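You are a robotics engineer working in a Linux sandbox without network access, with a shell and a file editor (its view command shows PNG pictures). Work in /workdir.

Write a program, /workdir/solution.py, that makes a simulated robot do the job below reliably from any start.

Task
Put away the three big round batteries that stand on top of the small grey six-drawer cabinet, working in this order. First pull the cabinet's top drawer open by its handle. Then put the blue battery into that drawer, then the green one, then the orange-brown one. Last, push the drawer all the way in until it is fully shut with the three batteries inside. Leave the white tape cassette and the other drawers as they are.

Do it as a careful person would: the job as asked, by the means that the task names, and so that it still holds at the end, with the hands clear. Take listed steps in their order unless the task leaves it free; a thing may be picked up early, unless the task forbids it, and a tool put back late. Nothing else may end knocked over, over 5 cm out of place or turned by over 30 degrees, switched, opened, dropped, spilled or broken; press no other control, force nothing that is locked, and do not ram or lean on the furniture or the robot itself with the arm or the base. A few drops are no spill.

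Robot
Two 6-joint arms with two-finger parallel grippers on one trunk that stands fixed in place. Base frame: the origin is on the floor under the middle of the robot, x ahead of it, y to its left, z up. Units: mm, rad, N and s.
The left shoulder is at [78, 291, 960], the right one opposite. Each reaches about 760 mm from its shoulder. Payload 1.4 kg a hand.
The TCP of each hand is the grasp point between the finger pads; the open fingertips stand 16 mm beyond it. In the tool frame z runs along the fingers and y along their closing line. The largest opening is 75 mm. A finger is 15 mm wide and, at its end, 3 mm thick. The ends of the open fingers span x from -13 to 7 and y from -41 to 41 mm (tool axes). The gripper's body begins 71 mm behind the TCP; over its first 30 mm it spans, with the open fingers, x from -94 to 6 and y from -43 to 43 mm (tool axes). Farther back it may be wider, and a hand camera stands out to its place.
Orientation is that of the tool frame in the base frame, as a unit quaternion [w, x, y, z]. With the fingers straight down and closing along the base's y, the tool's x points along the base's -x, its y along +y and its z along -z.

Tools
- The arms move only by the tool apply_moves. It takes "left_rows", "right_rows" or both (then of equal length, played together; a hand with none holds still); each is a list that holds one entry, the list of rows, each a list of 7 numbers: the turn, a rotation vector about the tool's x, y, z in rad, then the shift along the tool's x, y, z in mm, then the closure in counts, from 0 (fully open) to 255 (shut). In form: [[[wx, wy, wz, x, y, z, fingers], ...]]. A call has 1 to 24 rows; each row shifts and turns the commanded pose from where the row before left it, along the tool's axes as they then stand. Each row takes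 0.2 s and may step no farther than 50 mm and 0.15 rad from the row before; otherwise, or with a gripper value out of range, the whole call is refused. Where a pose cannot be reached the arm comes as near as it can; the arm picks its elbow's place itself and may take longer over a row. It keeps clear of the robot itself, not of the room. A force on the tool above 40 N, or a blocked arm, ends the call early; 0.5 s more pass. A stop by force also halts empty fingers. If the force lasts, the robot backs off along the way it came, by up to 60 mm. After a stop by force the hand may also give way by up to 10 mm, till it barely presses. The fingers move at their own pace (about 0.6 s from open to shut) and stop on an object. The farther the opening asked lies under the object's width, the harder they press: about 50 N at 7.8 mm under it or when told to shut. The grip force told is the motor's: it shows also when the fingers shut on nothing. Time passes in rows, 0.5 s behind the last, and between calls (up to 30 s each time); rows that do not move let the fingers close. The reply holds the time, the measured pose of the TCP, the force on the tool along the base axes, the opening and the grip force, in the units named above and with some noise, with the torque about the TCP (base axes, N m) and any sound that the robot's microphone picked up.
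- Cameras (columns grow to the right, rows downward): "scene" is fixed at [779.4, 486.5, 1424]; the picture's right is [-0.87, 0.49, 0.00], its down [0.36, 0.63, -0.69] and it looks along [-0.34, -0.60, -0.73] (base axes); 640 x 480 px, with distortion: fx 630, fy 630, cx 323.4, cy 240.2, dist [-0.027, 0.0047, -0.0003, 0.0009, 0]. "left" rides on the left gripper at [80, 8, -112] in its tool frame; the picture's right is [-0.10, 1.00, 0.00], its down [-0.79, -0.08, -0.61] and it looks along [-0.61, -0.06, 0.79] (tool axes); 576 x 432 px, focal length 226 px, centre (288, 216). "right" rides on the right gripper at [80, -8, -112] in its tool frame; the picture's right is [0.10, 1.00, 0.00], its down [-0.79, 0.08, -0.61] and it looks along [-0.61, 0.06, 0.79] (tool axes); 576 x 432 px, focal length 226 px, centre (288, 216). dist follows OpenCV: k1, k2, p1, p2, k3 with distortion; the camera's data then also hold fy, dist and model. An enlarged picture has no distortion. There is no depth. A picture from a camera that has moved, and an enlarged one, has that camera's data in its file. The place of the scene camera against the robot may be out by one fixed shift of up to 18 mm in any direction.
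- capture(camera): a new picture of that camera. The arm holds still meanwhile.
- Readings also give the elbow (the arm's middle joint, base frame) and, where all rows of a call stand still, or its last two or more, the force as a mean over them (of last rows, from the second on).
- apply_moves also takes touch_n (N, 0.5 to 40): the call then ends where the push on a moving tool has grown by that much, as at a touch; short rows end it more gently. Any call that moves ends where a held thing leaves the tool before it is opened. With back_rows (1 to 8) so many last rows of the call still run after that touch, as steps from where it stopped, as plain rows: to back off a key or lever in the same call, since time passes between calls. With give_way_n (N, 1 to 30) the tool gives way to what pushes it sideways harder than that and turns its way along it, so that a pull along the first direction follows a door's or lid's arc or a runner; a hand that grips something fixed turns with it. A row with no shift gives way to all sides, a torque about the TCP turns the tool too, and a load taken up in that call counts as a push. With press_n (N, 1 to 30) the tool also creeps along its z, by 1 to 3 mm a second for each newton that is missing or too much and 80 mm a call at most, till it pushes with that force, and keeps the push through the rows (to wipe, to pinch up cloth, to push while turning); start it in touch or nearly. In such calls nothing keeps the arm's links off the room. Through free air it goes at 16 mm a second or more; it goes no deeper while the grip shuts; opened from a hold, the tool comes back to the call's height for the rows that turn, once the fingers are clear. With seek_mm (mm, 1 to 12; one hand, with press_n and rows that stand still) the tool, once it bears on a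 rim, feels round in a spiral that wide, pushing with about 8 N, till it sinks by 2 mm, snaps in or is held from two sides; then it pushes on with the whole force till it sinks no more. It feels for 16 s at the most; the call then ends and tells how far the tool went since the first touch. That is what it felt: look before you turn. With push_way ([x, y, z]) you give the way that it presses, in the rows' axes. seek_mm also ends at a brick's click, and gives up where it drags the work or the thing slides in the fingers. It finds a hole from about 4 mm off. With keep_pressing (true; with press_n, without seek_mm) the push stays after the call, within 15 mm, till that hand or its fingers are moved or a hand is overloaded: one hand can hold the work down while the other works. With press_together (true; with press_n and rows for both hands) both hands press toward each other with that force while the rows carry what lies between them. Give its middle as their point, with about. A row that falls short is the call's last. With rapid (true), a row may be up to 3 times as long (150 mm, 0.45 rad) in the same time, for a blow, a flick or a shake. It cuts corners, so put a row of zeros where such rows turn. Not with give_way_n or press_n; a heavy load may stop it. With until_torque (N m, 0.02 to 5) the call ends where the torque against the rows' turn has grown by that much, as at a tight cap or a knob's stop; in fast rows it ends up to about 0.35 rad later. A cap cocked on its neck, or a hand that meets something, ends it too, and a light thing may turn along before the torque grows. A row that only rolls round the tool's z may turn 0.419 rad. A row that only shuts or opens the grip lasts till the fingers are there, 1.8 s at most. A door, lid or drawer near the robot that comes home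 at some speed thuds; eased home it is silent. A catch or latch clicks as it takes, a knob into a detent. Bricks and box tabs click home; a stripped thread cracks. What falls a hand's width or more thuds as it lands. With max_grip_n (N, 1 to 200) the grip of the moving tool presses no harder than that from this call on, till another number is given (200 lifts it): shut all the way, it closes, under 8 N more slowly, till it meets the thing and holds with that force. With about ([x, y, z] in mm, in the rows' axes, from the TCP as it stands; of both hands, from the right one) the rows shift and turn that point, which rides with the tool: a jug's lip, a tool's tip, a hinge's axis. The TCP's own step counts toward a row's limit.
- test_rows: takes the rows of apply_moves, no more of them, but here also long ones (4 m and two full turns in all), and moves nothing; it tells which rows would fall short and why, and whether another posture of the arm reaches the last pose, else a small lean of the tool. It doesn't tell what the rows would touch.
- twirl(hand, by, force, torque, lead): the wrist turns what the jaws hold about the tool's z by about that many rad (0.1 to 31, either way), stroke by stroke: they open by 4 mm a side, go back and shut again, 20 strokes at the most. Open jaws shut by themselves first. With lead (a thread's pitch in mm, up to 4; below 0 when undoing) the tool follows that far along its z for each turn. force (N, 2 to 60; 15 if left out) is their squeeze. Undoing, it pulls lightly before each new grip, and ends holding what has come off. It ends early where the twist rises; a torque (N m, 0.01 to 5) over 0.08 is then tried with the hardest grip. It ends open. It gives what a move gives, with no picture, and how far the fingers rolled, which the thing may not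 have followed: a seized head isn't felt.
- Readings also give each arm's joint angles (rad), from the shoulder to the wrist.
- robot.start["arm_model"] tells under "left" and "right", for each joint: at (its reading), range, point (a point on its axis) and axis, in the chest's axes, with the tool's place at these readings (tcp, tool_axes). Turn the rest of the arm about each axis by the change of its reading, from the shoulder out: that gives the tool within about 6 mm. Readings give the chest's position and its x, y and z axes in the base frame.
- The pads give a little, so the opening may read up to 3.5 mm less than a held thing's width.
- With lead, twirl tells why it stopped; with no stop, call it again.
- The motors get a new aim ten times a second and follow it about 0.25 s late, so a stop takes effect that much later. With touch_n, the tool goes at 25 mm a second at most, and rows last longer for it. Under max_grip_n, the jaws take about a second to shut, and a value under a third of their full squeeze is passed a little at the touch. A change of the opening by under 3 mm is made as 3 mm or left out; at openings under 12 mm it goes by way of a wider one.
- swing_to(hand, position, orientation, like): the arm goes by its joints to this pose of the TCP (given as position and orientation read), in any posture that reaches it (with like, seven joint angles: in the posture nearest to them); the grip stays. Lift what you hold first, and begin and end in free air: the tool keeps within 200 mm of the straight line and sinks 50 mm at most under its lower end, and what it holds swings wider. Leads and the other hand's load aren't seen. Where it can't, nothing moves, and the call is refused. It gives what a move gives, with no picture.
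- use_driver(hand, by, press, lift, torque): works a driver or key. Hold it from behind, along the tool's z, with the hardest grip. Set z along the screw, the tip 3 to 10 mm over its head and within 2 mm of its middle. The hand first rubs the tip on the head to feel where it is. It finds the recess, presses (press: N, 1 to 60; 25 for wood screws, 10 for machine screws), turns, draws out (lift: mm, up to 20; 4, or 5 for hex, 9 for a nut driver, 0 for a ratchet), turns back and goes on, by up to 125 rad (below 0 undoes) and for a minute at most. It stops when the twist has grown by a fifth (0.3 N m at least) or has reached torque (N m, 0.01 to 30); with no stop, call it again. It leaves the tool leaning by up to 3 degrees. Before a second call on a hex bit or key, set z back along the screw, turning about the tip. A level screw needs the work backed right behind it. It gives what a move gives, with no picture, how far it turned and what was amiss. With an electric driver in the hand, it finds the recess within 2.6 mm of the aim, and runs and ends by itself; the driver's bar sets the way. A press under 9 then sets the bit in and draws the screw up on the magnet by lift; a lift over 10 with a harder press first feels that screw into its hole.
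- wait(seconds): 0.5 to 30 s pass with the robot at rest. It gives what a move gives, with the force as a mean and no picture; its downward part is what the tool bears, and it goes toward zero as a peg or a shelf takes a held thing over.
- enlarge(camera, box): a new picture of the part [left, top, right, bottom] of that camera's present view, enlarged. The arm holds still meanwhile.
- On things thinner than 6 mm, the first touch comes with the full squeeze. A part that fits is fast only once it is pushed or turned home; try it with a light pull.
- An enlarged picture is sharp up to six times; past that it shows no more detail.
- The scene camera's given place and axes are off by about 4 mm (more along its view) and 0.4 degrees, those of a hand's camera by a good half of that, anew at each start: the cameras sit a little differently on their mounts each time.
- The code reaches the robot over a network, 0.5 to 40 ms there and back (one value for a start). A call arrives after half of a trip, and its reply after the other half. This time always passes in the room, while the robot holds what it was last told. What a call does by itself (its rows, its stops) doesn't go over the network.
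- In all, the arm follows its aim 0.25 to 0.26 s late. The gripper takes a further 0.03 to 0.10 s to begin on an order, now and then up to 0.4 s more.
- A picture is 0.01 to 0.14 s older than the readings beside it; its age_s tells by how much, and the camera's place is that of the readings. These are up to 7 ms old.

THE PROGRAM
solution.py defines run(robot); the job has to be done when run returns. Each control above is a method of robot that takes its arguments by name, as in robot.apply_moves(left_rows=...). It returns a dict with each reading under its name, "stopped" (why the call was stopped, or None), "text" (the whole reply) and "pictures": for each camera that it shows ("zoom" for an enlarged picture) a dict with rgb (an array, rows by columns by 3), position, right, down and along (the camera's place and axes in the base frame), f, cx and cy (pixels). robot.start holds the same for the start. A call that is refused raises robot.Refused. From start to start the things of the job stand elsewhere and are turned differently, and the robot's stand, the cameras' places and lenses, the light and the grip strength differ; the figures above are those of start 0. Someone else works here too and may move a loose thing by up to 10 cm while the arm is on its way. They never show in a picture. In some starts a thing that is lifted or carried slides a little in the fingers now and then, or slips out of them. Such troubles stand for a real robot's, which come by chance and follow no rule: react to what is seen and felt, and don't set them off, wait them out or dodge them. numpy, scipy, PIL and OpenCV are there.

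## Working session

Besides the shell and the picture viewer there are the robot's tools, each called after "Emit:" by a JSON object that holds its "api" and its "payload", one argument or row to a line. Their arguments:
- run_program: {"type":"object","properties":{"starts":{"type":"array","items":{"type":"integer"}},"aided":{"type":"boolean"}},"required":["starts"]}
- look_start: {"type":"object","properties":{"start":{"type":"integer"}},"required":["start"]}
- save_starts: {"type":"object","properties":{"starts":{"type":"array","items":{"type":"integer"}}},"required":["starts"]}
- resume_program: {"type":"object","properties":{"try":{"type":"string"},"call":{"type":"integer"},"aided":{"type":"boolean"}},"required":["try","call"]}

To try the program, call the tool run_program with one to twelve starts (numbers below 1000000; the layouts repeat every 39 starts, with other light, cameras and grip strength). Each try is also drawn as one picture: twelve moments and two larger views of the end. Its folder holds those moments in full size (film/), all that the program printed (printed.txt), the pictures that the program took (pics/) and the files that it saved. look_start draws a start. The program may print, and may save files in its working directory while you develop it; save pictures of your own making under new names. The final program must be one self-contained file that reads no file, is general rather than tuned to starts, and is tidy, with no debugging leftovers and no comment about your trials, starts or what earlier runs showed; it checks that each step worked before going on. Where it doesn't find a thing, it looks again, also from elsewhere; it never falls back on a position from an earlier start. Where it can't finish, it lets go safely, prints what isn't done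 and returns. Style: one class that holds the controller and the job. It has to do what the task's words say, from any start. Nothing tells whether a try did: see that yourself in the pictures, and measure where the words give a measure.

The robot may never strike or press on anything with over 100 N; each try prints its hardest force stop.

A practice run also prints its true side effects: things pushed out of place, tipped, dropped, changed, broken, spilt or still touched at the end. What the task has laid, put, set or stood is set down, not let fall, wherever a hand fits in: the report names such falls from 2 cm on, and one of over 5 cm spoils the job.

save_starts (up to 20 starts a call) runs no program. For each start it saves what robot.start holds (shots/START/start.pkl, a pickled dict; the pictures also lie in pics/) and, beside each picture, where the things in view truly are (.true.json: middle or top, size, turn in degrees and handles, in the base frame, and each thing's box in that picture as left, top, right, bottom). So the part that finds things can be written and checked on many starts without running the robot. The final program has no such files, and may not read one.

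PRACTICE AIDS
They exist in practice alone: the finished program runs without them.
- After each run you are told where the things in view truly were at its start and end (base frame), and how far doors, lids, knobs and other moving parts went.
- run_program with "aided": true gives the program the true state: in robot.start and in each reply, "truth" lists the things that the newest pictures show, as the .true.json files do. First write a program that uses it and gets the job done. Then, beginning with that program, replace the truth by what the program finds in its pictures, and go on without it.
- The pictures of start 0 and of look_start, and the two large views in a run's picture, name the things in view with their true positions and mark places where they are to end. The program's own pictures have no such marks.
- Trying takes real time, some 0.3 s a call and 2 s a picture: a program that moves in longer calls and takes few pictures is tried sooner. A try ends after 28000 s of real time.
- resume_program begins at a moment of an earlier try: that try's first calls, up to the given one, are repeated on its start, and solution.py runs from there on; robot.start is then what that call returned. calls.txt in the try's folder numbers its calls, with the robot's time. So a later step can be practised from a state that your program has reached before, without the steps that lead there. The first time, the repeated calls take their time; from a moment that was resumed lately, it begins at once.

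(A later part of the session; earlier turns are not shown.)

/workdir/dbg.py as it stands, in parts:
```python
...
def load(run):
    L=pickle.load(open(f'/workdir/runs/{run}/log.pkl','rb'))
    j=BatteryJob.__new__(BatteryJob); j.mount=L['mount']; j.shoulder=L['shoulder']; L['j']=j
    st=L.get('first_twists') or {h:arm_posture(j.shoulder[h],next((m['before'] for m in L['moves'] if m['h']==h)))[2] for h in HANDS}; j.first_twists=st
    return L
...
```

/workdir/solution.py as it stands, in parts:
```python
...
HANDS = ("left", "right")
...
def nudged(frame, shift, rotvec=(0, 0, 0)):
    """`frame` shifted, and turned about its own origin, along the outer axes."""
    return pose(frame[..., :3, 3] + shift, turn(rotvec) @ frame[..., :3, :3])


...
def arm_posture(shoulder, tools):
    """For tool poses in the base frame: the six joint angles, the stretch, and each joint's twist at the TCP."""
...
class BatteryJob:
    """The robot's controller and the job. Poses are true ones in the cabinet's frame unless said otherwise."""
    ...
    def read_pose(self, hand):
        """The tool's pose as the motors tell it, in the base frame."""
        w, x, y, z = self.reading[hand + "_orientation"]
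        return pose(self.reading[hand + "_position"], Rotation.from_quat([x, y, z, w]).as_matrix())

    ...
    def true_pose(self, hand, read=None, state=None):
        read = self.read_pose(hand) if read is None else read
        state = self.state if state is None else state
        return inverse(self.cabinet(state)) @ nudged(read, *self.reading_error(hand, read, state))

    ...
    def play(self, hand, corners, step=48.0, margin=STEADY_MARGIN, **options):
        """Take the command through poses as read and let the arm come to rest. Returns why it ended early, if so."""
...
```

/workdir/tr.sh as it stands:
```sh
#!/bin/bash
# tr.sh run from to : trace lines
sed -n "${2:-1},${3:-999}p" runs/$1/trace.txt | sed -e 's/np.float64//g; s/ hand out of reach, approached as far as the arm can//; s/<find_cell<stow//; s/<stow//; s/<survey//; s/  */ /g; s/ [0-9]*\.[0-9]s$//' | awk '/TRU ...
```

```bash
cd /workdir && cat src/g_plan.py src/e_arm.py
```

```text
    # -------------------------------------------------------------- planning

    def cylinders(self, without=None, margin=0.0):
        """The loose things, as `clearance` takes them."""
        things = [(cell, CELL_RADIUS + margin, -BAND_MIDDLE - (0 if is_standing(cell) else 1),
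                   CELL_LENGTH - BAND_MIDDLE + (1 if is_standing(cell) else 14))
                  for name, cell in self.cells.items() if name != without]
        if self.cassette is not None:
            things.append((pose(self.cassette, np.eye(3)), CASSETTE_RADIUS + margin, -CASSETTE_HEIGHT, 0))
        return things

    def boxes(self):
        """The cabinet, the drawer and its handle."""
        handle = [(-self.slide - HANDLE_OUT - BAR / 2, -62, HANDLE_Z - 9), (-self.slide, 62, HANDLE_Z + 9)]
        return np.concatenate([cabinet_boxes(self.slide), [handle]])

    def route(self, hand, goal, balls, rises, gap, without=None, start=None):
        """Corners of a way up, across and down to the goal: the lowest one that is clear and within reach."""
        start = self.true_pose(hand) if start is None else start
        level = max(start[2, 3], goal[2, 3])
        across = unit(np.cross(Z, goal[:3, 3] - start[:3, 3]))
        for rise, aside in itertools.product(rises, (0, 50, -50, 100, -100)):
            a, b = (nudged(end, (level + rise - end[2, 3]) * Z) for end in (start, goal))
            corners = [a, nudged(halfway(a, b), aside * across), b]
            path = along_path([a, *corners], 12)
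            joints, stretch = self.room(hand, path)
            if aside and without and abs(corners[1][1, 3]) > INNER_Y:
                continue
            if (joints.min() > 0.03 and stretch.min() > 1
                    and clearance(path, balls, self.boxes(), self.cylinders(without)).min() > gap):
                return [*corners, goal]
        return None

    def grasp_choices(self, hand, cell):
        """Tool poses that would take a battery, with how far the fingers' ends pass its widest part."""
        if is_standing(cell):
            headings = self.heading_to(hand, cell[:3, 3]) + np.radians([-4, 4, *np.arange(-70, 71, 10)])
            kinds = [(tilt, 16, 15) for tilt in (10, 18, 25, 32, 38, 44, 49, 54, 59)]
            kinds += [(tilt, 10, 12) for tilt in (54, 59, 63)]
            headings, tilts, bites, depths = np.array([(heading, *kind) for heading in headings for kind in kinds]).T
            spots = cell[:3, 3] + (CELL_LENGTH - BAND_MIDDLE - depths[:, None]) * Z
        else:
            along = np.arctan2(cell[1, 2], cell[0, 2])
            headings, tilts, bites = grid(along + np.arange(4) * np.pi / 2, range(-30, 51, 10), (9, 6)).T
            spots = cell[:3, 3]
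        axes = aim(headings, np.radians(tilts))
        tools = pose(spots - (FINGER_END - bites[:, None]) * axes[..., 2], axes)
        keep = self.room(hand, tools)[1] > self.LEAST_SLACK
        return tools[keep], bites[keep]

    def stretched_choices(self, hand, cell):
        """The same for the arm at the end of its reach: the farther the battery, the flatter and higher the fingers."""
        headings = self.heading_to(hand, cell[:3, 3]) + np.radians(np.arange(-15, 16, 3))
        kinds = (49, 25), (54, 24), (57, 22), (60, 19), (63, 15), (66, 11), (68, 8), (70, 4)
        headings, tilts, depths = np.array([(heading, *kind) for heading in headings for kind in kinds]).T
        axes = aim(headings, np.radians(tilts))
        ends = cell[:3, 3] + (CELL_LENGTH - BAND_MIDDLE - depths[:, None]) * Z
        tools, bites = pose(ends - FINGER_END * axes[..., 2], axes), 0
        for _ in range(3):
            spare, _, left = self.stretch_limit(hand, tools)
            tools, bites = nudged(tools, spare[:, None] * unit(axes[..., 2] * [1, 1, 0])), bites + spare
        keep = (bites + left > -9) & (bites < 18) & is_standing(cell)
        return tools[keep], bites[keep]

    def hover_over(self, hand, grasps):
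        """Poses behind and above grasps, with all of the gripper higher than the batteries."""
        balls = gripper_balls(hand, FULL_OPENING)
        lowest = (grasps[..., 2:3, :3] @ balls[:, :3].T - balls[:, 3]).min(-1) + grasps[..., 2:3, 3]
        rise = np.maximum(TOP + CELL_LENGTH + 18 - lowest, 50)
        return nudged(grasps, rise * Z - 25 * grasps[..., :3, 2] * [1, 1, 0])

    def grasp_plans(self, hand, name):
        """The feasible ways for a hand to take a battery, as (merit, tool pose, tilt, bite, opening)."""
        cell, plans = self.cells[name], []
        tools, bites = map(np.concatenate, zip(self.grasp_choices(hand, cell), self.stretched_choices(hand, cell)))
        if not len(tools):
            return plans
        tilts = np.round(np.degrees(np.arccos(-tools[:, 2, 2])))
        widths = np.array([width_across(tool, cell) for tool in tools])
        joints, stretch = self.room(hand, tools)
        hovers = self.hover_over(hand, tools)
        joints = np.minimum(joints, self.room(hand, hovers)[0])
        way = tools + np.array([0, 0.25, 0.5, 0.75])[:, None, None, None] * (hovers - tools)
        sight = np.c_[np.linspace(self.mount[hand][:3, 3], np.zeros(3), 8)[:6], np.zeros(6)]
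        worth = 0.4 * np.clip(clearance(tools, sight, [], self.cylinders(name)), -15, 18)
        for missed_hand, missed in self.misses:
            alike = ((tools - missed)[:, :3, :3] ** 2).sum((1, 2)) < 0.06
            worth -= 8 * (missed_hand == hand) * (0.4 + alike) * (np.linalg.norm((missed - cell)[:3, 3]) < 50)
        for opening in (FULL_OPENING, 58.0):
            balls = gripper_balls(hand, opening)
            gaps = np.minimum(clearance(way, balls, [], self.cylinders(name)).min(0),
                              clearance(tools, balls, self.boxes(), []) + 3)
            merits = (worth + 1.5 * np.minimum(gaps, 16) + 25 * np.minimum(joints, 0.25) - 0.12 * np.abs(tilts - 20)
                      + np.interp(stretch, [1, self.LEAST_SLACK, 20], [0, 6, 12])
                      + np.interp(bites, [-30, 0, 10, 15], [-120, 0, 32, 38])
                      + np.interp(tools[:, 2, 3] - cell[2, 3], [12, 26], [0, -12]) + 0.15 * opening - 0.3 * widths)
            plans += [(merits[i], tools[i], tilts[i], bites[i], opening)
                      for i in np.flatnonzero((gaps > 4) & (joints > 0.06) & (opening > widths + 12))]
        return sorted(plans, key=lambda plan: -plan[0])

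    def resting(self, cell):
        """The battery's axes, turned the least that lets it stand or lie flat."""
        axis = cell[:3, 2]
        wanted = np.sign(axis[2]) * Z if is_standing(cell) else unit(axis * [1, 1, 0])
        return turn(unit(np.cross(axis, wanted)) * np.arccos(np.clip(axis @ wanted, -1, 1))) @ cell[:3, :3]

    def place_plans(self, hand, name, tool, cell, opening, level):
        """Where a battery, held as `cell` in `tool`, can be set down on the drawer's floor or
        the cabinet's top, as (merit, tool pose, battery pose), best first."""
        standing = is_standing(cell)
        height = level + rest_height(standing)
        if level == FLOOR:
            spots = grid(np.arange(-28, PANEL - self.slide + 25, -14), np.arange(-70, 71, 14), [height])
        else:
            spots = grid(np.arange(40, 260, 20), np.arange(-100, 101, 20), [height])
        if not len(spots):
            return []
        held = inverse(tool) @ cell
        axes = self.resting(cell)
        closing = (axes @ held[:3, :3].T)[:, 1]
        turns = (self.heading_to(hand, spots)[:, None] + np.radians(np.arange(-50, 51, 10))
                 - np.arctan2(-closing[0], closing[1]))
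        cells = pose(spots[:, None], turn_about(Z, turns) @ axes).reshape(-1, 4, 4)
        tools = cells @ inverse(held)
        joints, stretch = self.room(hand, tools)
        wrists = carry(self.cabinet(), tools[:, :3, 3] - tools[:, :3, :3] @ TCP_FROM_WRIST)
        keep = (joints > 0.1) & (stretch > 6) & (wrists[:, 0] > self.WRIST_NEAREST)
        if not keep.any():
            return []
        cells, tools, joints, stretch = cells[keep], tools[keep], joints[keep], stretch[keep]
        things, balls = self.cylinders(name), gripper_balls(hand, opening)
        gaps = clearance(tools, balls, [], things)
        for rise in (0, 25, 50) if level == FLOOR else (0,):
            gaps = np.minimum(gaps, clearance(nudged(tools, rise * Z), balls, self.boxes(), []) + 12 * (level == TOP))
        outline = cell_balls(np.eye(4))
        beside = clearance(cells, outline, [], things)
        gaps = np.minimum(gaps, beside)
        merits = 1.5 * np.minimum(gaps, 18) + 0.2 * np.minimum(stretch, 25) + 25 * np.minimum(joints, 0.3)
        spots = cells[:, :3, 3]
        if level == FLOOR:
            walls = clearance(nudged(cells, 40 * Z), outline, self.boxes(), [])
            gaps = np.minimum(gaps, walls)
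            merits += 0.5 * np.minimum(walls, 24) + 0.03 * np.abs(spots[:, 1]) + 0.015 * spots[:, 0]
        else:
            nearest = np.min([np.linalg.norm((spots - self.shoulder_at(h))[:, :2], axis=1) for h in HANDS], axis=0)
            merits += 0.3 * np.minimum(beside, 70) - 0.15 * nearest
        return [(merits[i], tools[i], cells[i]) for i in np.argsort(-merits)[:40] if gaps[i] > 7]

    def plan_pick(self, name, hands=HANDS):
        """The best way to take a battery, as (hand, tool pose, bite, opening), or None."""
        cell, ranked = self.cells[name], []
        for hand in hands:
            tried = set()
            for merit, tool, tilt, bite, opening in self.grasp_plans(hand, name):
                kind = tilt, width_across(tool, cell)
                if kind in tried or len(tried) == 5:
                    continue
                tried.add(kind)
                places = bite >= self.FIRM_BITE and self.place_plans(
                    hand, name, tool, cell, self.release_opening(tool, cell), FLOOR)
                ranked.append((merit + (places[0][0] if places else 20), (hand, tool, bite, opening)))
        return max(ranked, key=lambda plan: plan[0])[1] if ranked else None

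    def release_opening(self, tool, cell):
        return min(width_across(tool, cell) + 21, FULL_OPENING)

    def handle_pose(self, slide, roll, lean):
        """The grip on the handle: one finger behind the bar, leaning away from the cabinet while that is near."""
        tilt = np.radians(np.interp(slide, [0, 20, 130], [35, 35, 10]))
        axes = aim(0, tilt) @ turn_about(Z, roll) @ turn_about(Y, lean)
        return pose([-slide - HANDLE_OUT, 0, HANDLE_Z] - 2 * axes[:, 2], axes)

    def handle_approach(self, grip):
        """From well above the handle to just before the fingers are round it."""
        if grip[0, 3] > -120:
            before = nudged(grip, -45 * unit(grip[:3, 2] - 0.3 * Z))
            offsets = (-10, 130), (-5, 20)
        else:
            before = nudged(grip, -50 * unit(grip[:3, 2] * [0.4, 1, 1]))
            offsets = (80, 130), (2, 12)
        return [*(nudged(before, [x, 0, TOP + z - before[2, 3]]) for x, z in offsets), before]

    def plan_handle(self, slides):
        """The hand and the grip that can take the drawer farthest through these slides and get away from it,
        as (hand, roll, lean, how many of the slides), or None."""
        ranked = []
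        for hand, roll, lean in itertools.product(HANDS, np.radians([-90, 90]), np.radians([0, -12, 12, -24, 24])):
            grips = [self.handle_pose(slide, roll, lean) for slide in slides]
            ways = np.array([[*self.handle_approach(grip), grip] for grip in grips])
            joints, stretch = (room.min(1) for room in self.room(hand, ways))
            fine = np.cumprod((joints > 0.12) & (stretch > 8)).sum()
            if fine > 1:
                merit = min(joints[:fine].min(), 0.3) + min(stretch[:fine].min(), 30) / 100 - 0.3 * abs(lean)
                ranked.append((merit, hand, roll, lean, ways[:fine]))
        best, most = None, 1
        for _, hand, roll, lean, ways in sorted(ranked, key=lambda plan: -plan[0]):
            count = len(ways)
            if count > most:
                count = self.first_short_row(hand, [*ways[0, :3], *ways[:, 3]]) - 3
            while count > most and not self.can_pass(hand, along_path(ways[count - 1], 25)):
                count -= 1
            if count > most:
                best, most = (hand, roll, lean, count), count
        return best

# ------------------------------------------------------------------ the arm and the gripper

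def arm_posture(shoulder, tools):
    """For tool poses in the base frame: the six joint angles, the stretch, and each joint's twist at the TCP."""
    position, axes = tools[..., :3, 3], tools[..., :3, :3]
    wrist = position - axes @ TCP_FROM_WRIST
    out = wrist - shoulder
    heading = np.arctan2(out[..., 1], out[..., 0])
    plane = turn_about(Z, heading)
    local = np.swapaxes(plane, -1, -2) @ axes
    pitch = np.arctan2(local[..., 0, 2], local[..., 2, 2]) % (2 * np.pi)
    ahead = np.hypot(out[..., 0], out[..., 1]) - SHOULDER_OUT - WRIST_LINK * np.sin(pitch)
    up = out[..., 2] - WRIST_LINK * np.cos(pitch)
    stretch = np.hypot(ahead, up)
    bend = np.arccos(np.clip((stretch ** 2 - UPPER_ARM ** 2 - FOREARM ** 2) / (2 * UPPER_ARM * FOREARM), -1, 1))
    lift = np.arctan2(ahead, up) - np.arctan2(FOREARM * np.sin(bend), UPPER_ARM + FOREARM * np.cos(bend))
    elbow = bend + FOREARM_BEND
    angles = np.stack([heading, lift, elbow, pitch - lift - elbow, np.arcsin(np.clip(-local[..., 1, 2], -1, 1)),
                       np.arctan2(local[..., 1, 0], local[..., 1, 1])], -1)

    def in_plane(angle):
        return np.sin(angle)[..., None] * plane[..., 0] + np.cos(angle)[..., None] * Z

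    upper = shoulder + SHOULDER_OUT * plane[..., 0]
    joints = [(shoulder, plane[..., 2]), (upper, plane[..., 1]), (upper + UPPER_ARM * in_plane(lift), plane[..., 1]),
              (wrist - WRIST_LINK * in_plane(pitch), plane[..., 1]), (wrist, in_plane(pitch + np.pi / 2)),
              (wrist, axes[..., 2])]
    twists = [np.concatenate([np.cross(axis, position - point), axis], -1) for point, axis in joints]
    return angles, stretch, np.stack(twists, -1)


def finger_points(opening):
    """Points on the two fingers, in the tool's frame."""
    points = []
    for z, back, thickness in ((16, -11, 3.5), (5, -18, 6.5), (-6, -27, 10), (-17, -36, 14), (-28, -45, 20),
                               (-40, -64, 28.5), (-58, -94, 28.5)):
        for x in np.linspace(7, back, 2 + (-back) // 24):
            points += [(x, opening / 2, z), (x, opening / 2 + thickness, z)]
    return np.array(points), np.array(points) * [1, -1, 1]


def gripper_balls(hand, opening):
    """Balls (x, y, z, radius) that make up the gripper with its camera, in the tool's frame."""
    housing = CAMERA_HOUSING + (8 if hand == "left" else -8) * Y
    corners = housing + grid((-12, 12), (-12, 12), (-12, 12)) @ turn_about(Y, -0.66).T
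    points = np.concatenate([*finger_points(opening), corners])
    balls = [np.c_[points, np.zeros(len(points))], [[*housing, 13]],
             grid((-2, -44, -86), np.arange(-50, 51, 20), [-68], [9]),
             grid(np.arange(0, 71, 17), [housing[1]], [-118], [8]),
             grid([-44], [0], (-100, -130, -166, -200), [33]), [[-112, 0, -166, 44]]]
    return np.concatenate(balls)


def cell_balls(cell):
    """Balls that outline a battery: along its middle, and points round both rims."""
    ring = CELL_RADIUS * np.c_[DIRECTIONS[::4], np.zeros(8)]
    low, high = -BAND_MIDDLE, CELL_LENGTH - BAND_MIDDLE
    points = np.concatenate([ring + low * Z, ring + high * Z, [(low + CELL_RADIUS) * Z, (high - CELL_RADIUS) * Z]])
    return np.c_[carry(cell, points), np.r_[np.zeros(16), CELL_RADIUS, CELL_RADIUS]]


def clearance(tools, balls, boxes, cylinders):
    """For each tool pose, the least gap between the balls and the boxes and cylinders (pose, radius, low, high)."""
    tools = tools.astype(np.float32)
    points = balls[:, :3].astype(np.float32) @ np.swapaxes(tools[..., :3, :3], -1, -2) + tools[..., None, :3, 3]

    def gap(outside):
        return np.sqrt(sum(np.maximum(d, 0) ** 2 for d in outside)) + np.minimum(np.maximum.reduce(outside), 0)

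    least = np.full(points.shape[:-1], 1e3, np.float32)
    for low, high in np.asarray(boxes, np.float32):
        outside = [np.maximum(low[i] - points[..., i], points[..., i] - high[i]) for i in range(3)]
        least = np.minimum(least, gap(outside))
    for frame, radius, low, high in cylinders:
        x, y, z = np.moveaxis((points - frame[:3, 3].astype(np.float32)) @ frame[:3, :3].astype(np.float32), -1, 0)
        least = np.minimum(least, gap([np.hypot(x, y) - radius, np.maximum(low - z, z - high)]))
    return (least - balls[:, 3]).min(-1)


def hide_gripper(view, mount, opening, border=4.0):
    """Take the gripper out of the free part of a hand camera's picture; `mount` is the camera in the tool's frame."""
    covered = np.zeros(view["free"].shape, np.uint8)
    for finger in finger_points(opening):
        for z0, z1 in itertools.pairwise(np.unique(finger[:, 2])):
            part = finger[(finger[:, 2] == z0) | (finger[:, 2] == z1)]
            cv2.fillConvexPoly(covered, cv2.convexHull(project(view, mount, part).astype(np.int32)), 1)
    body = grid((-94, 8), (-60, 60), (-57, -125))
    cv2.fillConvexPoly(covered, cv2.convexHull(project(view, mount, body).astype(np.int32)), 1)
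    view["free"] &= cv2.distanceTransform(1 - covered, cv2.DIST_L2, 3) > border * view["f"] / 140
```

```bash
cd /workdir && W=230 ./tr.sh 028_start19 | grep -vE "calibrate|park|travel" | head -120; cat devwrap.py
```

```text
 TRUTH {'slide': 0.0, 'cells': [(177, -55, 650, 0), (84, -106, 650, 0), (82, -25, 650, 0)]}
1 2.7 l 9 find_cabinet [354.1 109.2 919. ] F [ 2 -2 0] w 74.9
2 4.8 r 8 find_cabinet [ 393.7 -191.8 920. ] F [2 2 0] w 74.9
 > find_cabinet [583.1 -21.1] 0.0 err [ 3.1 -1.1]
 > note_things b[176.9 -55. 649.8] g[ 83.6 -106.1 649.9] o[ 81.7 -24.8 649.8] cass [251.8 0.7 640. ]
 > plan_handle right [-90. -12.] 270.0
18 19.6 r 9 move<take_handle<open_drawer [-64.8 -7.5 592.8] F [-3 -1 3] w 40.0
20 21.2 r 4 settle<take_handle<open_drawer [-58.9 -7.1 594.6] F [-3 -1 3] w 40.0
21 23.1 r 7 shift<take_handle<open_drawer [-38.6 0.8 556.2] F [-4 -2 4] w 40.0
22 24.5 r 4 settle<take_handle<open_drawer [-40.3 -0.2 552.7] F [-2 -1 2] w 40.0
23 26.0 r 4 grip<take_handle<open_drawer [-39.6 -0.1 553.3] F [-1 0 2] w 11.5
 TRUTH 23 {'slide': -0.0, 'cells': [(177, -55, 650, 0), (84, -106, 650, 0), (82, -25, 650, 0)]}
24 28.3 r 15 open_drawer [-41.2 1.9 553.7] F [ 3 0 -2] w 11.5 stopped in row 9 (right hand): the force on the tool passed its limit at 40 N (the readings are from after the stop); the commanded pose is now the measured one
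25 29.5 r 24 open_drawer [-41.2 2. 553.7] F [ 2 -1 -2] w 11.5 stopped in row 4 (right hand): the force on the tool passed its limit at 40 N (the readings are from after the stop); the commanded pose is now the measured one
26 30.9 r 4 leave_handle<open_drawer [-41.1 1.8 553.8] F [ 4 1 -4] w 11.5
27 32.4 r 4 grip<leave_handle<open_drawer [-43.4 1.7 552.5] F [ 3 0 -4] w 35.3
28 34.3 r 7 shift<leave_handle<open_drawer [-69.8 -11.7 585.7] F [ 4 1 -3] w 35.3
29 36.1 r 6 shift<leave_handle<open_drawer [-66.1 -5. 648.1] F [ 2 1 -2] w 35.3
30 38.0 r 7 shift<leave_handle<open_drawer [-71.5 -3.7 747.5] F [ 4 2 -2] w 35.3
 > measure_slide None
 > plan_handle left [ 90. -12.] 270.0
43 49.6 l 9 move<take_handle<open_drawer [-56.4 9.5 593. ] F [-3 2 4] w 40.0
45 51.2 l 4 settle<take_handle<open_drawer [-58.9 7.5 590.4] F [2 0 0] w 40.0
46 52.5 l 4 settle<take_handle<open_drawer [-65.5 12.4 585.5] F [ 0 -1 -2] w 40.0
47 54.7 l 8 shift<take_handle<open_drawer [-37.9 -7. 565.1] F [-4 4 4] w 40.0
48 56.0 l 4 settle<take_handle<open_drawer [-39.6 -0.2 555.1] F [-2 0 1] w 40.0
49 57.8 l 4 grip<take_handle<open_drawer [-41.6 1.9 552.3] F [ 0 -2 1] w 12.2
50 61.1 l 14 open_drawer [-48.5 -1. 552.9] F [ 19 -6 -20] w 11.9
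51 62.0 l 23 open_drawer [-43.9 -1. 552.9] F [0 2 0] w 12.2 stopped in row 2 (left hand): the force on the tool passed its limit at 40 N (the readings are from after the stop); the commanded pose is now the measured one
52 63.3 l 4 leave_handle<open_drawer [-43.9 -0.9 553. ] F [ 0 2 -2] w 11.9
53 64.8 l 4 grip<leave_handle<open_drawer [-48.1 1.6 549.8] F [ 3 -1 -3] w 36.0
54 66.8 l 7 shift<leave_handle<open_drawer [-71.7 12.6 586.7] F [ 5 -3 -7] w 36.0
55 68.5 l 6 shift<leave_handle<open_drawer [-68.8 6.1 645.2] F [ 3 -2 -4] w 36.0
56 70.5 l 7 shift<leave_handle<open_drawer [-75.4 10.4 749.8] F [ 3 -1 -2] w 36.0
 > measure_slide None
 > plan_handle left [ 90. -12.] 270.0
67 80.0 l 9 move<take_handle<open_drawer [-66.7 5.6 596.5] F [-3 2 2] w 40.0
69 81.6 l 4 settle<take_handle<open_drawer [-61.1 7.5 593. ] F [-3 2 4] w 40.0
70 83.7 l 8 shift<take_handle<open_drawer [-39.7 0.8 553.9] F [-4 3 4] w 40.0
71 85.5 l 4 grip<take_handle<open_drawer [-41.8 0.8 552.5] F [-1 0 2] w 12.2
72 88.3 l 16 open_drawer [-44.2 -2.1 553.2] F [ 0 1 -1] w 11.9 stopped in row 12 (left hand): the force on the tool passed its limit at 40 N (the readings are from after the stop); the commanded pose is now the measured one
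73 89.5 l 24 open_drawer [-44.3 -2.2 553.2] F [-1 3 -1] w 11.9 heard: click stopped in row 4 (left hand): the force on the tool passed its limit at 40 N (the readings are from after the stop); the commanded pose is now the measure
74 90.9 l 4 leave_handle<open_drawer [-44.2 -1.9 553.3] F [ 0 3 -2] w 11.9
75 92.4 l 4 grip<leave_handle<open_drawer [-49. -0. 550.5] F [ 1 0 -2] w 36.0
76 94.3 l 7 shift<leave_handle<open_drawer [-73.6 12.6 585.7] F [ 3 -2 -5] w 36.0
77 96.1 l 6 shift<leave_handle<open_drawer [-69.9 4.3 646.2] F [ 2 -3 -2] w 36.0
78 98.0 l 7 shift<leave_handle<open_drawer [-74.2 6.9 749.1] F [ 3 -2 -2] w 36.0
 > measure_slide None
 > plan_handle left [ 90. -12.] 270.0
89 107.8 l 9 move<take_handle<open_drawer [-66.6 5.8 595.4] F [-4 2 3] w 40.0
91 109.3 l 4 settle<take_handle<open_drawer [-57.8 6.5 595.4] F [-1 0 2] w 40.0
92 110.6 l 4 settle<take_handle<open_drawer [-61.6 9.1 591. ] F [1 0 1] w 40.0
93 112.8 l 8 shift<take_handle<open_drawer [-41.5 0.1 554.7] F [-3 2 4] w 40.0
94 114.3 l 4 grip<take_handle<open_drawer [-42.8 0.7 553.8] F [-7 4 5] w 11.9
95 117.3 l 16 open_drawer [-45.4 -1.9 554.7] F [ 1 2 -1] w 11.9 stopped in row 13 (left hand): the force on the tool passed its limit at 40 N (the readings are from after the stop); the commanded pose is now the measured one
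96 118.6 l 24 open_drawer [-45.6 -1.9 554.8] F [-1 4 -1] w 11.9 stopped in row 4 (left hand): the force on the tool passed its limit at 40 N (the readings are from after the stop); the commanded pose is now the measured one
97 119.9 l 4 leave_handle<open_drawer [-45.5 -1.7 554.9] F [ 0 2 -2] w 11.9
98 121.4 l 4 grip<leave_handle<open_drawer [-50.4 1.4 551.1] F [ 0 1 -1] w 35.6
99 123.4 l 7 shift<leave_handle<open_drawer [-74.6 10.5 586.9] F [ 4 -3 -4] w 35.6
100 125.1 l 6 shift<leave_handle<open_drawer [-70. 8.2 646.6] F [ 3 -2 -3] w 35.6
101 127.0 l 7 shift<leave_handle<open_drawer [-75.6 7.9 751. ] F [ 3 -3 -2] w 35.6
 > measure_slide None


# ======== dev wrapper (never in the final program)
import pickle, time, traceback
np.set_printoptions(precision=1,suppress=True,linewidth=170)
class Spy:
    def __init__(s,robot):
        s.r=robot; s.start=robot.start; s.Refused=robot.Refused; s.log=[]; s.truth={}; s.n=0; s.f=open('trace.txt','w'); s.job=None; s.C=None; s.note(robot.start); s.tc=[]; s.moves=[]
    def p(s,*a): print(*a,file=s.f,flush=True)
    def note(s,r):
        t=r.get('truth') or []
        for x in t:
            if x['name']=='top manuals cabinet drawer':
                a=-np.array(x['axis']); a/=np.linalg.norm(a); o=np.array(x['handles'][0])+(40+x['now'])*a; o[2]=0
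                if s.C is None: s.C=pose(o,turn(np.arctan2(a[1],a[0])*Z))
                s.truth['slide']=x['now']
        c=[x for x in t if x['name']=='d cell']
        if c and s.C is not None: s.truth['cells']=[(*carry(inverse(s.C),x['centre']).round().astype(int).tolist(),x['tilt']) for x in c]
    def __getattr__(s,k):
        def call(**a):
            r=getattr(s.r,k)(**a); s.n+=1; old=str(s.truth); s.note(r); j=s.job
            import sys; f=sys._getframe(1); st=[]
            while f:
                if f.f_code.co_name not in('w','run','<listcomp>') and 'self' in f.f_locals and f.f_locals['self'] is j: st.append(f.f_code.co_name)
                f=f.f_back
            st='<'.join(x for x in st if x not in('play','picture'))
            if k=='apply_moves':
                h='left' if 'left_rows' in a else 'right'; q0=j.read_pose(h); j.reading=r; T=j.true_pose(h); c=j.command[h]; cs=[c]
                for w in a[h+'_rows'][0]: c=c@pose(w[3:6],turn(w[:3])); cs.append(c)
                s.moves.append(dict(n=s.n,h=h,st=st,before=q0,cmds=np.array(cs),read=j.read_pose(h),q=r[h+'_joint angles'],F=r[h+'_ft_force']))
                ex=[l for l in r['text'].split('\n') if not l.startswith(('left_','right_','chest','time','stops so far')) and 'joints allow' not in l]
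                s.p(s.n,r['time'],h[0],len(a[h+'_rows'][0]),st,T[:3,3],'F',np.round(r[h+'_ft_force']).astype(int),'w',r[h+'_width'],*ex)
            elif k=='test_rows' and 'every row' not in r['text']: s.p(s.n,'test',list(a)[0][0],r['text'][r['text'].find('(row'):][:50])
            for c,p in (r.get('pictures') or {}).items():
                q=dict(p); q['rgb']=cv2.imencode('.webp',p['rgb'],[cv2.IMWRITE_WEBP_QUALITY,97])[1]
                s.log.append(dict(n=s.n,cam=a.get('camera',c),pic=q,st=st,truth=dict(s.truth),state=j.state.copy(),cov=j.covariance.copy(),slide=j.slide,cells=dict(j.cells),holding=j.holding,read={x:y for x,y in j.reading.items() if x not in('pictures','text','truth')}))
            if str(s.truth)!=old: s.p('   TRUTH',s.n,s.truth)
            return r
        return call
def run(robot):
    s=Spy(robot); j=s.job=BatteryJob(s); s.p('   TRUTH',s.truth)
    def wrap(name,fmt):
        if not hasattr(j,name): return
        g=getattr(j,name)
        def w(*a,**k):
            t=time.process_time(); r=g(*a,**k); o=fmt(r,*a)
            if o is not None: s.p('  >',name,o,f'{time.process_time()-t:.1f}s')
            return r
        setattr(j,name,w)
    def cs(c): return f"{(c[:3,3]-6.5*c[:3,2]*is_standing(c))}{'' if is_standing(c) else ' L'+str(round(np.degrees(np.arctan2(c[1,2],c[0,2]))))}"
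    def ts(T): return f"{T[:3,3]} az {np.degrees(np.arctan2(-T[0,1],T[1,1])):.0f} tilt {np.degrees(np.arccos(-T[2,2])):.0f}"
    def cal(r,v,*a):
        return f"{s.n} {v['name']} {r:.0f} "+(f"{j.state[j.PARTS[v['name']]][6:9]} {np.degrees(j.state[j.PARTS[v['name']]][:6])}" if v['name']!='scene' else '')
    wrap('calibrate',cal)
    wrap('find_cabinet',lambda r:f"{j.state[:2]} {np.degrees(j.state[2]):.1f} err {difference(j.cabinet(),s.C)[:2] if s.C is not None else ''}")
    wrap('note_things',lambda r,*a:' '.join(f"{n[0]}{'' if n in r else '?'}{cs(c)}" for n,c in j.cells.items())+f' cass {j.cassette}')
    wrap('close_look',lambda r,h,n,*a:f'{r} {ts(j.true_pose(h))} s {j.state[j.PARTS[h]][6:9]}')
    wrap('plan_pick',lambda r,*a:r and f'{r[0]} {ts(r[1])} bite {r[2]:.0f} open {r[3]:.0f} room {j.room(r[0],r[1])[1]:.0f} lim {np.array(j.stretch_limit(r[0],r[1])[1:])}' or 'None')
    wrap('plan_handle',lambda r,sl:r and f'{r[0]} {np.degrees(r[1:3])} {sl[r[3]-1]}' or 'None')
    wrap('measure_slide',lambda r,*a:f'{r}')
    wrap('plan_carry',lambda r,*a:r and f'{ts(r[0][-1])} via {r[0][1][:3,3]} cell {cs(r[1])}' or 'None')
    wrap('still_held',lambda r,*a:f"{r} "+(f"{j.holding[1][:3,3]} tilt {np.degrees(np.arctan2(j.holding[1][0,2],-j.holding[1][2,2])):.1f}" if j.holding else ''))
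    exec(DEV_HOOK,globals(),dict(j=j,s=s))
    try: j.run()
    except Exception: s.p(traceback.format_exc()); print(traceback.format_exc()[-600:])
    finally: pickle.dump(dict(log=s.log,moves=s.moves,C=s.C,mount=j.mount,shoulder=j.shoulder),open('log.pkl','wb'))
DEV_HOOK=''
```

```bash
cd /workdir && for f in runs/02*_start*/trace.txt; do echo "$f $(grep -E '^[0-9]+ [0-9.]+ [lr] [0-9]+ open_drawer' $f | head -2 | cut -c1-110 | tr -s ' ' | tr '\n' '|')"; done | cut -c6-200; cat runs/028_start19/printed.txt | tail -20; ls runs/028_start19; cat xlib.py; cat x3.py | head -30; cat build.sh
```

```text
022_start1/trace.txt 22 27.6 r 15 open_drawer [-72.4 4.1 553.8] F [ 4 2 -5] w 11.5|23 32.7 r 23 open_drawer [-289.1 3.7 553.7] F [ 3 0 -4] w 11.5|
022_start10/trace.txt 25 31.0 l 15 open_drawer [-74.1 0.9 552.7] F [ 4 -2 0] w 12.0|26 36.1 l 23 open_drawer [-290. 0.6 551.5] F [2 1 0] w 12.0|
022_start11/trace.txt 29 28.6 r 15 open_drawer [-49.4 3.3 553.2] F [ 16 1 -15] w 11.5|30 33.8 r 23 open_drawer [-279.1 2.5 554.7] F [ 2 2 -2] w 11.7|
022_start16/trace.txt 34 28.1 r 13 open_drawer [-67.5 3.4 553.7] F [ 2 0 -2] w 11.8|35 33.2 r 23 open_drawer [-263.2 4.7 555.6] F [ 3 -6 3] w 12.2|
027_start1/trace.txt 22 27.7 r 15 open_drawer [-71.5 4.6 554.1] F [ 4 2 -7] w 11.5|23 32.8 r 23 open_drawer [-285.2 5.2 556.7] F [3 1 1] w 11.5|
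027_start10/trace.txt 25 31.6 l 16 open_drawer [-73.7 -0.4 552.6] F [ 4 -3 0] w 12.0|26 36.8 l 23 open_drawer [-289.3 -0.7 551.5] F [3 0 0] w 12.0|
027_start11/trace.txt 29 28.8 r 15 open_drawer [-48.3 2.5 553.5] F [ 16 2 -14] w 11.7|30 34.0 r 23 open_drawer [-277.4 1.7 554.7] F [ 2 1 -1] w 12.0|
027_start16/trace.txt 34 28.3 r 13 open_drawer [-66.9 3.6 553.4] F [ 4 0 -4] w 11.7|35 33.4 r 23 open_drawer [-262.5 5.2 555.2] F [ 3 -5 3] w 12.2|
028_start10/trace.txt 23 28.3 l 15 open_drawer [-72.8 -1.9 552.9] F [ 4 -2 -6] w 12.0|24 33.5 l 23 open_drawer [-289.4 -1.8 552.3] F [ 2 0 -3] w 12.0|
028_start11/trace.txt 30 29.1 r 15 open_drawer [-48.4 2.5 553.5] F [ 15 0 -14] w 11.7|31 34.3 r 23 open_drawer [-277.5 1.6 554.6] F [ 3 1 -2] w 12.0|
028_start19/trace.txt 24 28.3 r 15 open_drawer [-41.2 1.9 553.7] F [ 3 0 -2] w 11.5 stopped in row 9 (right hand): the force on t|25 29.5 r 24 open_drawer [-41.2 2. 553.7] F [ 2 -1 -2] w 11.5 sto
028_start36/trace.txt 23 28.4 r 15 open_drawer [-72. 3. 554.9] F [ 4 1 -5] w 11.8|24 33.5 r 23 open_drawer [-282.2 3.8 558. ] F [ 2 -1 1] w 11.6|
The drawer is 0 mm open.
The drawer is 0 mm open.
The drawer is 0 mm open.
The drawer is 0 mm open.
Stopped, because the drawer could not be opened. Not done: open the top drawer; put the blue battery in; put the green battery in; put the orange-brown battery in; shut the drawer.
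calls.txt
film
film.png
log.pkl
pics
printed.txt
solution.py
trace.txt
import pickle,time,glob
np.set_printoptions(precision=0,suppress=True,linewidth=170)
class Ex:
    def __init__(s,robot,pat='022_start*',st='move<pick_stretched'):
        for d in glob.glob('/workdir/runs/'+pat):
            L=pickle.load(open(d+'/log.pkl','rb'))
            m=[m for m in L['moves'] if m['st'].startswith(st) and np.abs(m['read'][:3,3]-robot.start[m['h']+'_position']).max()<1.5]
            if m: break
        else: raise SystemExit('nope')
        m=m[0]; s.r=robot; s.h=h=m['h']; s.sh=L['shoulder'][h]; s.cmd=m['cmds'][-1]; s.L=L
        j=s.j=BatteryJob.__new__(BatteryJob); j.mount=L['mount']; j.shoulder=L['shoulder']; j.robot=robot
        j.first_twists={k:arm_posture(j.shoulder[k],next((x['before'] for x in L['moves'] if x['h']==k)))[2] for k in HANDS}
        e=[e for e in L['log'] if e['n']>m['n']][0]; j.state=e['state'].copy(); j.slide=e['slide']; j.cells=dict(e['cells']); j.reading=robot.start
        s.name=min(j.cells,key=lambda n:np.linalg.norm(j.cells[n][:3,3]-j.true_pose(h)[:3,3])); s.cell=j.cells[s.name]
        print(d[-8:],h,m['n'],s.name,s.cell[:3,3])
    def stretched(s,p,margin):
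        for _ in range(8):
            e=FULL_STRETCH-margin-arm_posture(s.sh,p)[1]; w=p[:3,3]-s.sh; p=nudged(p,e*unit(w*[1,1,0]))
        return p
    def rows_of(s,path,g=0):
        rows=[]; c=s.cmd
        for p in path:
            x=inverse(c)@p; rows.append([*rotvec_of(x[:3,:3]).tolist(),*x[:3,3].tolist(),g]); c=p
        return {s.h+'_rows':[rows]}
    def go(s,path,g=0):
        r=s.j.reading=s.r.apply_moves(**s.rows_of(path,g)); s.cmd=path[-1]
        k=[r[k] for k in r if 'reach' in k]
        if k or r['stopped']: print('short',k and k[0][-60:],r['stopped']); s.cmd=s.j.read_pose(s.h)
    def like(s,p,b=None):
        q=arm_posture(s.sh,p)[0]
        if b is not None: d=b+FOREARM_BEND-q[2]; q[1:4]+=d*np.array([-0.489,1,-0.511])
        q=q*([-1,1,1,1,-1,-1] if s.h=='left' else 1); q[4]+=np.pi/2
        return np.insert(q,2,0).tolist()
    def swing(s,p,b=None):
        x,y,z,w=Rotation.from_matrix(p[:3,:3]).as_quat(); t=s.j.reading['time']
        try: r=s.j.reading=s.r.swing_to(hand=s.h,position=p[:3,3].tolist(),orientation=[w,x,y,z],like=s.like(p,b))
        except s.r.Refused as e: print('refused',str(e)[:200]); return
        s.cmd=p
        ex=[l for l in r['text'].split('\n') if not l.startswith(('left_','right_','chest','time'))]
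        ex and print(*[l[:150] for l in ex])
    def true(s):
        j=s.j; h=s.h
        v=make_view(s.r.enlarge(camera=h,box=[130,10,450,250])['pictures']['zoom'],h); hide_gripper(v,j.mount[h],75); cam=j.camera_of(v)
        b=colour_blobs(v,COLOURS[s.name],grey_of(v))
        if not b: return [np.nan]*4
        f=fit_cell(v,cam,b[0],s.cell,np.diag([25,25,25,0,0,0])[:3],None)
        T=nudged(j.true_pose(h,v['camera']@inverse(j.mount[h])),s.cell[:3,3]-f[:3,3]); tip=carry(T,16*Z)-s.cell[:3,3]
        return [tip[2]-23.3,tip@unit(T[:3,2]*[1,1,0]),tip@T[:3,1],j.slack(h,T)]
    def film(s,tag,n=3,dt=0.6):
        o=[]
        for k in range(n):
            w=s.j.reading=s.r.wait(seconds=dt); o.append([w[s.h+'_joint angles'][3]*1000,w[s.h+'_position'][2]-s.cmd[2,3],*s.true()])
        o=np.array(o).T; print(tag,'J3',o[0],'dz',o[1],'over top',o[2],'bite',o[3],'side',o[4],'slack',o[5])
def run(robot):
    x=Ex(robot); B=nudged(x.cmd,20*Z)
    x.go([x.stretched(B,m) for m in (12,10,8,7,6,5,5,5)]); x.film('m5',1)
    for mg in (-2.3,-2.1,-2.0,-1.9,-1.8,-1.6,-1.4,-1.2,-1,-0.7,-0.4,0):
        x.swing(x.stretched(B,mg),0)
        if np.abs(x.cmd-x.stretched(B,mg)).max()<1e-6: break
    print('margin',mg)
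    for z in (0,0,0,-4,-8,-12,-16,-20,-24,-20,-12,-4):
        x.swing(x.stretched(nudged(B,z*Z),mg),0); x.film(f'z{z}',2,1.0)
    for z in (-4,-8,-12,-16,-20,-24,-20,-12,-4):
        x.go([x.stretched(nudged(B,z*Z),mg)]*3); x.film(f'go z{z}',2,1.0)
#!/bin/bash
# build.sh -> final solution.py ; build.sh dev [extra.py] -> with tracing wrapper (trace.txt, log.pkl in the run folder)
cd /workdir; cat src/[a-y]_*.py > solution.py
if [ "$1" = dev ]; then cat devwrap.py $2 >> solution.py; fi
python3 -m py_compile solution.py
```

```bash
cd /workdir && cat > xlib.py <<'EOF'
import pickle,time,glob
np.set_printoptions(precision=1,suppress=True,linewidth=170)
def restore(robot,d,n):
    """A job as it stood after call n of run d."""
    L=pickle.load(open('/workdir/runs/'+d+'/log.pkl','rb'))
    real=robot.start
    class R:
        Refused=robot.Refused
        start=pickle.load(open('/workdir/shots/%d/start.pkl'%(int(d.split('start')[1])%39),'rb'))
    j=BatteryJob(R); j.robot=robot; j.reading=real
    j.mount=L['mount']; j.shoulder=L['shoulder']
    j.first_twists={k:arm_posture(j.shoulder[k],next((x['before'] for x in L['moves'] if x['h']==k)))[2] for k in HANDS}
    e=[e for e in L['log'] if e['n']<=n][-1]; e2=[x for x in L['log'] if x['n']>n]
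    e=e2[0] if e2 else e
    j.state=e['state'].copy(); j.covariance=e['cov'].copy(); j.slide=e['slide']; j.cells=dict(e['cells'])
    for h in HANDS:
        j.command[h]=[m for m in L['moves'] if m['h']==h and m['n']<=n][-1]['cmds'][-1]
        j.opening[h]=75.0 if real[h+'_width']>70 else 0.0
    return j
def extra(r): return ' '.join(l[:110] for l in r['text'].split('\n') if not l.startswith(('left_','right_','chest','time','stops so far')) and 'joints allow' not in l)
def slide(r): return [round(x['now'],1) for x in r.get('truth') or [] if x['name']=='top manuals cabinet drawer']
EOF
cat > x4.py <<'EOF'
def run(robot):
    j=restore(robot,'028_start19',23); h='right'; j.slide=0
    c0=j.command[h].copy()
    def show(tag):
        r=j.reading; rd=j.read_pose(h); a,_,J=arm_posture(j.shoulder[h],rd); ac=arm_posture(j.shoulder[h],j.command[h])[0]
        W=np.r_[r[h+'_ft_force'],1000*np.array(r[h+'_torque'])]
        tau=-J.T@W/1000
        print(tag,'pos',j.true_pose(h)[:3,3],'F',W[:3],'T',W[3:]/100,'dq',(ac-a)*1000,'tau',tau*10,'K',tau/(ac-a),slide(r),extra(r))
    show('0')
    for d in ([-25,0,0,0,0,0],[0,0,0,0,0,0],[0,15,0,0,0,0],[0,0,15,0,0,0],[0,0,-15,0,0,0],[0,0,0,.1,0,0],[0,0,0,0,.1,0],[0,0,0,0,0,.1],[0]*6):
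        j.play(h,[nudged(c0,np.array(d[:3],float),d[3:])],8); show(str(d))
EOF
cat src/[a-y]_*.py xlib.py x4.py > solution.py; sed -n 20,28p runs/028_start19/calls.txt | cut -c1-200
```

```text
20 21.2 s apply_moves
21 23.1 s apply_moves
22 24.5 s apply_moves
23 26.0 s apply_moves
24 28.3 s apply_moves
25 29.5 s apply_moves
26 30.9 s apply_moves
27 32.4 s apply_moves
28 34.3 s apply_moves
```

Emit:
{"api": "resume_program", "payload": {
  "try": "028_start19",
  "call": 23,
  "aided": true
}}

```text
start 19: the program ran to its end; ended at 41 s after 9 calls; force stops 0; side effects: paper drawers drawer6 is still touched; picture: runs/029_start19/film.png
truly, at the start (base frame, mm): top manuals cabinet drawer middle [698.0, -20.0, 537.0], slid to 0.0 (shut 0.0, open 315.0); d cell middle [757.0, -75.0, 650.0], turned -73.0 degrees; d cell middle [664.0, -126.0, 650.0], turned -136.0 degrees; d cell middle [662.0, -45.0, 650.0], turned -52.0 degrees; dehumidifier power button middle [612.0, -465.0, 920.0], slid to -0.0 (shut 0.0, open 4.0)
truly, at the end (base frame, mm): top manuals cabinet drawer middle [698.0, -20.0, 537.0], slid to -0.0 (shut 0.0, open 315.0); d cell middle [757.0, -75.0, 650.0], turned -73.0 degrees; d cell middle [664.0, -126.0, 650.0], turned -136.0 degrees; d cell middle [662.0, -45.0, 650.0], turned -52.0 degrees; second manuals cabinet drawer middle [698.0, -20.0, 441.0], slid to 0.0 (shut 0.0, open 315.0); third manuals cabinet drawer middle [698.0, -20.0, 345.0], slid to 0.0 (shut 0.0, open 315.0); new label tape cassette middle [830.0, -20.0, 630.0], turned 90.0 degrees; furnace service switch middle [475.0, 548.0, 780.0], turned to 50.0 degrees (shut 0.0, open 50.0); fourth manuals cabinet drawer middle [698.0, -20.0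, 249.0], slid to 0.0 (shut 0.0, open 315.0); furnace burner door middle [298.0, 593.0, 1160.0], turned to 0.0 degrees (shut 0.0, open 100.0); fifth manuals cabinet drawer middle [698.0, -20.0, 153.0], slid to 0.0 (shut 0.0, open 315.0)
truly, parts that move: top manuals cabinet drawer slides from 0 (shut) to 315 (open) mm: 0 at the start, 0 to 1.6 on the way, -0 at the end; dehumidifier power button slides from 0 (shut) to 4 (open) mm: -0 at the start, -0 to -0 on the way, -0 at the end; furnace burner door turns from 0 (shut) to 100 (open) degrees: 0 at the start, 0 to 0 on the way, 0 at the end; second manuals cabinet drawer slides from 0 (shut) to 315 (open) mm: 0 at the start, 0 to 0 on the way, 0 at the end; third manuals cabinet drawer slides from 0 (shut) to 315 (open) mm: 0 at the start, 0 to 0 on the way, 0 at the end; fourth manuals cabinet drawer slides from 0 (shut) to 315 (open) mm: 0 at the start, 0 to 0 on the way, 0 at the end; fifth manuals cabinet drawer slides from 0 (shut) to 315 (open) mm: 0 at the start, 0 to 0 on the way, 0 at the end; furnace service switch turns from 0 (shut) to 50 (open) degrees: 50 at the start, 50 to 50 on the way, 50 at the end
0 pos [-39.5  -0.2 553.2] F [-1.3  0.1  2.1] T [ 1.9 -0.3 -3.5] dq [ -2.8  14.7  -5.8   8.7  -5.6 -34.3] tau [-0.6  8.6  3.3  1.7 -1.  -3.8] K [ 22.1  58.3 -56.7  19.2  17.3  11.1] [-0.0] 
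[-25, 0, 0, 0, 0, 0] pos [-43.8   1.5 554.1] F [ 17.2   6.3 -10.1] T [-4.  -0.2 -3.3] dq [ 22.1 -26.1  39.3  91.3  12.5   4.1] tau [21.1 16.5 40.3 19.1 -0.5  3.2] K [ 95.7 -63.5 102.7  20.9  -3.7  79.3] [1.6] 
[0, 0, 0, 0, 0, 0] pos [-39.3   0.2 552.7] F [-9.4 -5.3  8. ] T [ 6.5 -2.6 -1.2] dq [ -1.9  10.6   7.6  -6.4  -1.7 -39.6] tau [  0.8   4.5 -14.1  -7.4  -3.7  -5.6] K [ -44.    42.3 -186.   115.7  219.8   14.2] [-0.0] 
[0, 15, 0, 0, 0, 0] pos [-40.6   3.1 552.5] F [-9.1 -8.1 10.3] T [ 5.9 -1.4 -0.1] dq [  9.   25.6 -19.  -22.1 -19.9 -34. ] tau [ 13.9   9.6 -14.  -10.2  -8.9  -4.1] K [155.1  37.7  73.6  45.9  44.6  12.2] [-0.0] 
[0, 0, 15, 0, 0, 0] pos [-41.3   0.9 554.2] F [ 12.5   8.  -16.4] T [-3.  -0.2 -5.9] dq [ -1.  -28.7   9.4  60.3  13.3 -32.9] tau [  2.  -28.4  12.3   9.5   7.   -2.4] K [-200.8   98.9  130.7   15.8   52.6    7.4] [0.9] 
[0, 0, -15, 0, 0, 0] pos [-38.9  -0.1 551.8] F [-16.4  -7.2  18. ] T [ 7.  -2.9 -0.8] dq [-10.7  55.5 -22.2 -38.1 -37.7 -47. ] tau [ -9.8  30.8 -11.5 -10.6  -8.3  -5.9] K [91.5 55.6 51.9 28.  22.  12.5] [-0.0] 
[0, 0, 0, 0.1, 0, 0] pos [-39.1  -0.3 552.7] F [1.1 4.4 1.2] T [-1.3 -2.1 -1.9] dq [-14.3  -1.5  11.5   8.  -42.3  -2. ] tau [-16.6  21.9  18.1   9.4   2.4   0.5] K [  115.8 -1506.2   157.4   116.5    -5.6   -24.4] [-0.0] 
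[0, 0, 0, 0, 0.1, 0] pos [-38.3   0.1 551.9] F [-6.  -2.7  4.7] T [ 2.8 -2.3 -3.6] dq [ -1.3   9.7   5.8   0.7  -3.  -42.5] tau [ 0.1  2.  -8.5 -6.1 -2.9 -5.4] K [  -4.4   20.9 -145.9 -924.9   96.3   12.8] [-0.0] 
[0, 0, 0, 0, 0, 0.1] pos [-38.7   0.4 552. ] F [0.8 3.  0.4] T [ 4.   1.7 -9. ] dq [  -1.8    3.8   16.6    4.2   -6.9 -104.7] tau [-3.4 13.1 11.6  6.3  2.2 -9.4] K [187.3 341.9  70.  149.9 -31.9   9. ] [-0.0] 
[0, 0, 0, 0, 0, 0] pos [-39.2   1.4 551.8] F [-7.8 -5.1  6.8] T [ 6.6 -1.6 -0.6] dq [  3.8  13.9  -4.7  10.1  25.2 -32.5] tau [  3.6   3.1 -12.8  -6.4  -2.6  -5. ] K [ 96.2  22.1 273.5 -63.9 -10.2  15.4] [-0.0]
```

```bash
cd /workdir && cat > x4.py <<'EOF'
def run(robot):
    j=restore(robot,'028_start19',23); h='right'; j.slide=0
    c0=j.command[h].copy(); r0=j.read_pose(h)
    def show(tag):
        r=j.reading; rd=j.read_pose(h); a,_,J=arm_posture(j.shoulder[h],rd); ac=arm_posture(j.shoulder[h],j.command[h])[0]
        W=np.r_[r[h+'_ft_force'],1000*np.array(r[h+'_torque'])]
        tau=-J.T@W/1000
        print(tag,'pos',j.true_pose(h)[:3,3],'F',W[:3],'T',W[3:]/100,'dq',(ac-a)*1000,'tau',tau*10,'K',tau/(ac-a),slide(r),extra(r))
    K=np.array([90,80,90,21,20,10])*1000.
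    J=arm_posture(j.shoulder[h],r0)[2]
    for F in (10,20,25,30,34,38,42,46):
        d=J@(J[:3].T@[-F,0,0]/K)
        t=j.play(h,[nudged(r0,d[:3],d[3:])],8); show(f'{F} {d[:3]} {d[3:]*100}')
        if t or slide(j.reading)[0]>10: break
EOF
cat src/[a-y]_*.py xlib.py x4.py > solution.py
```

```text
(no output)
```

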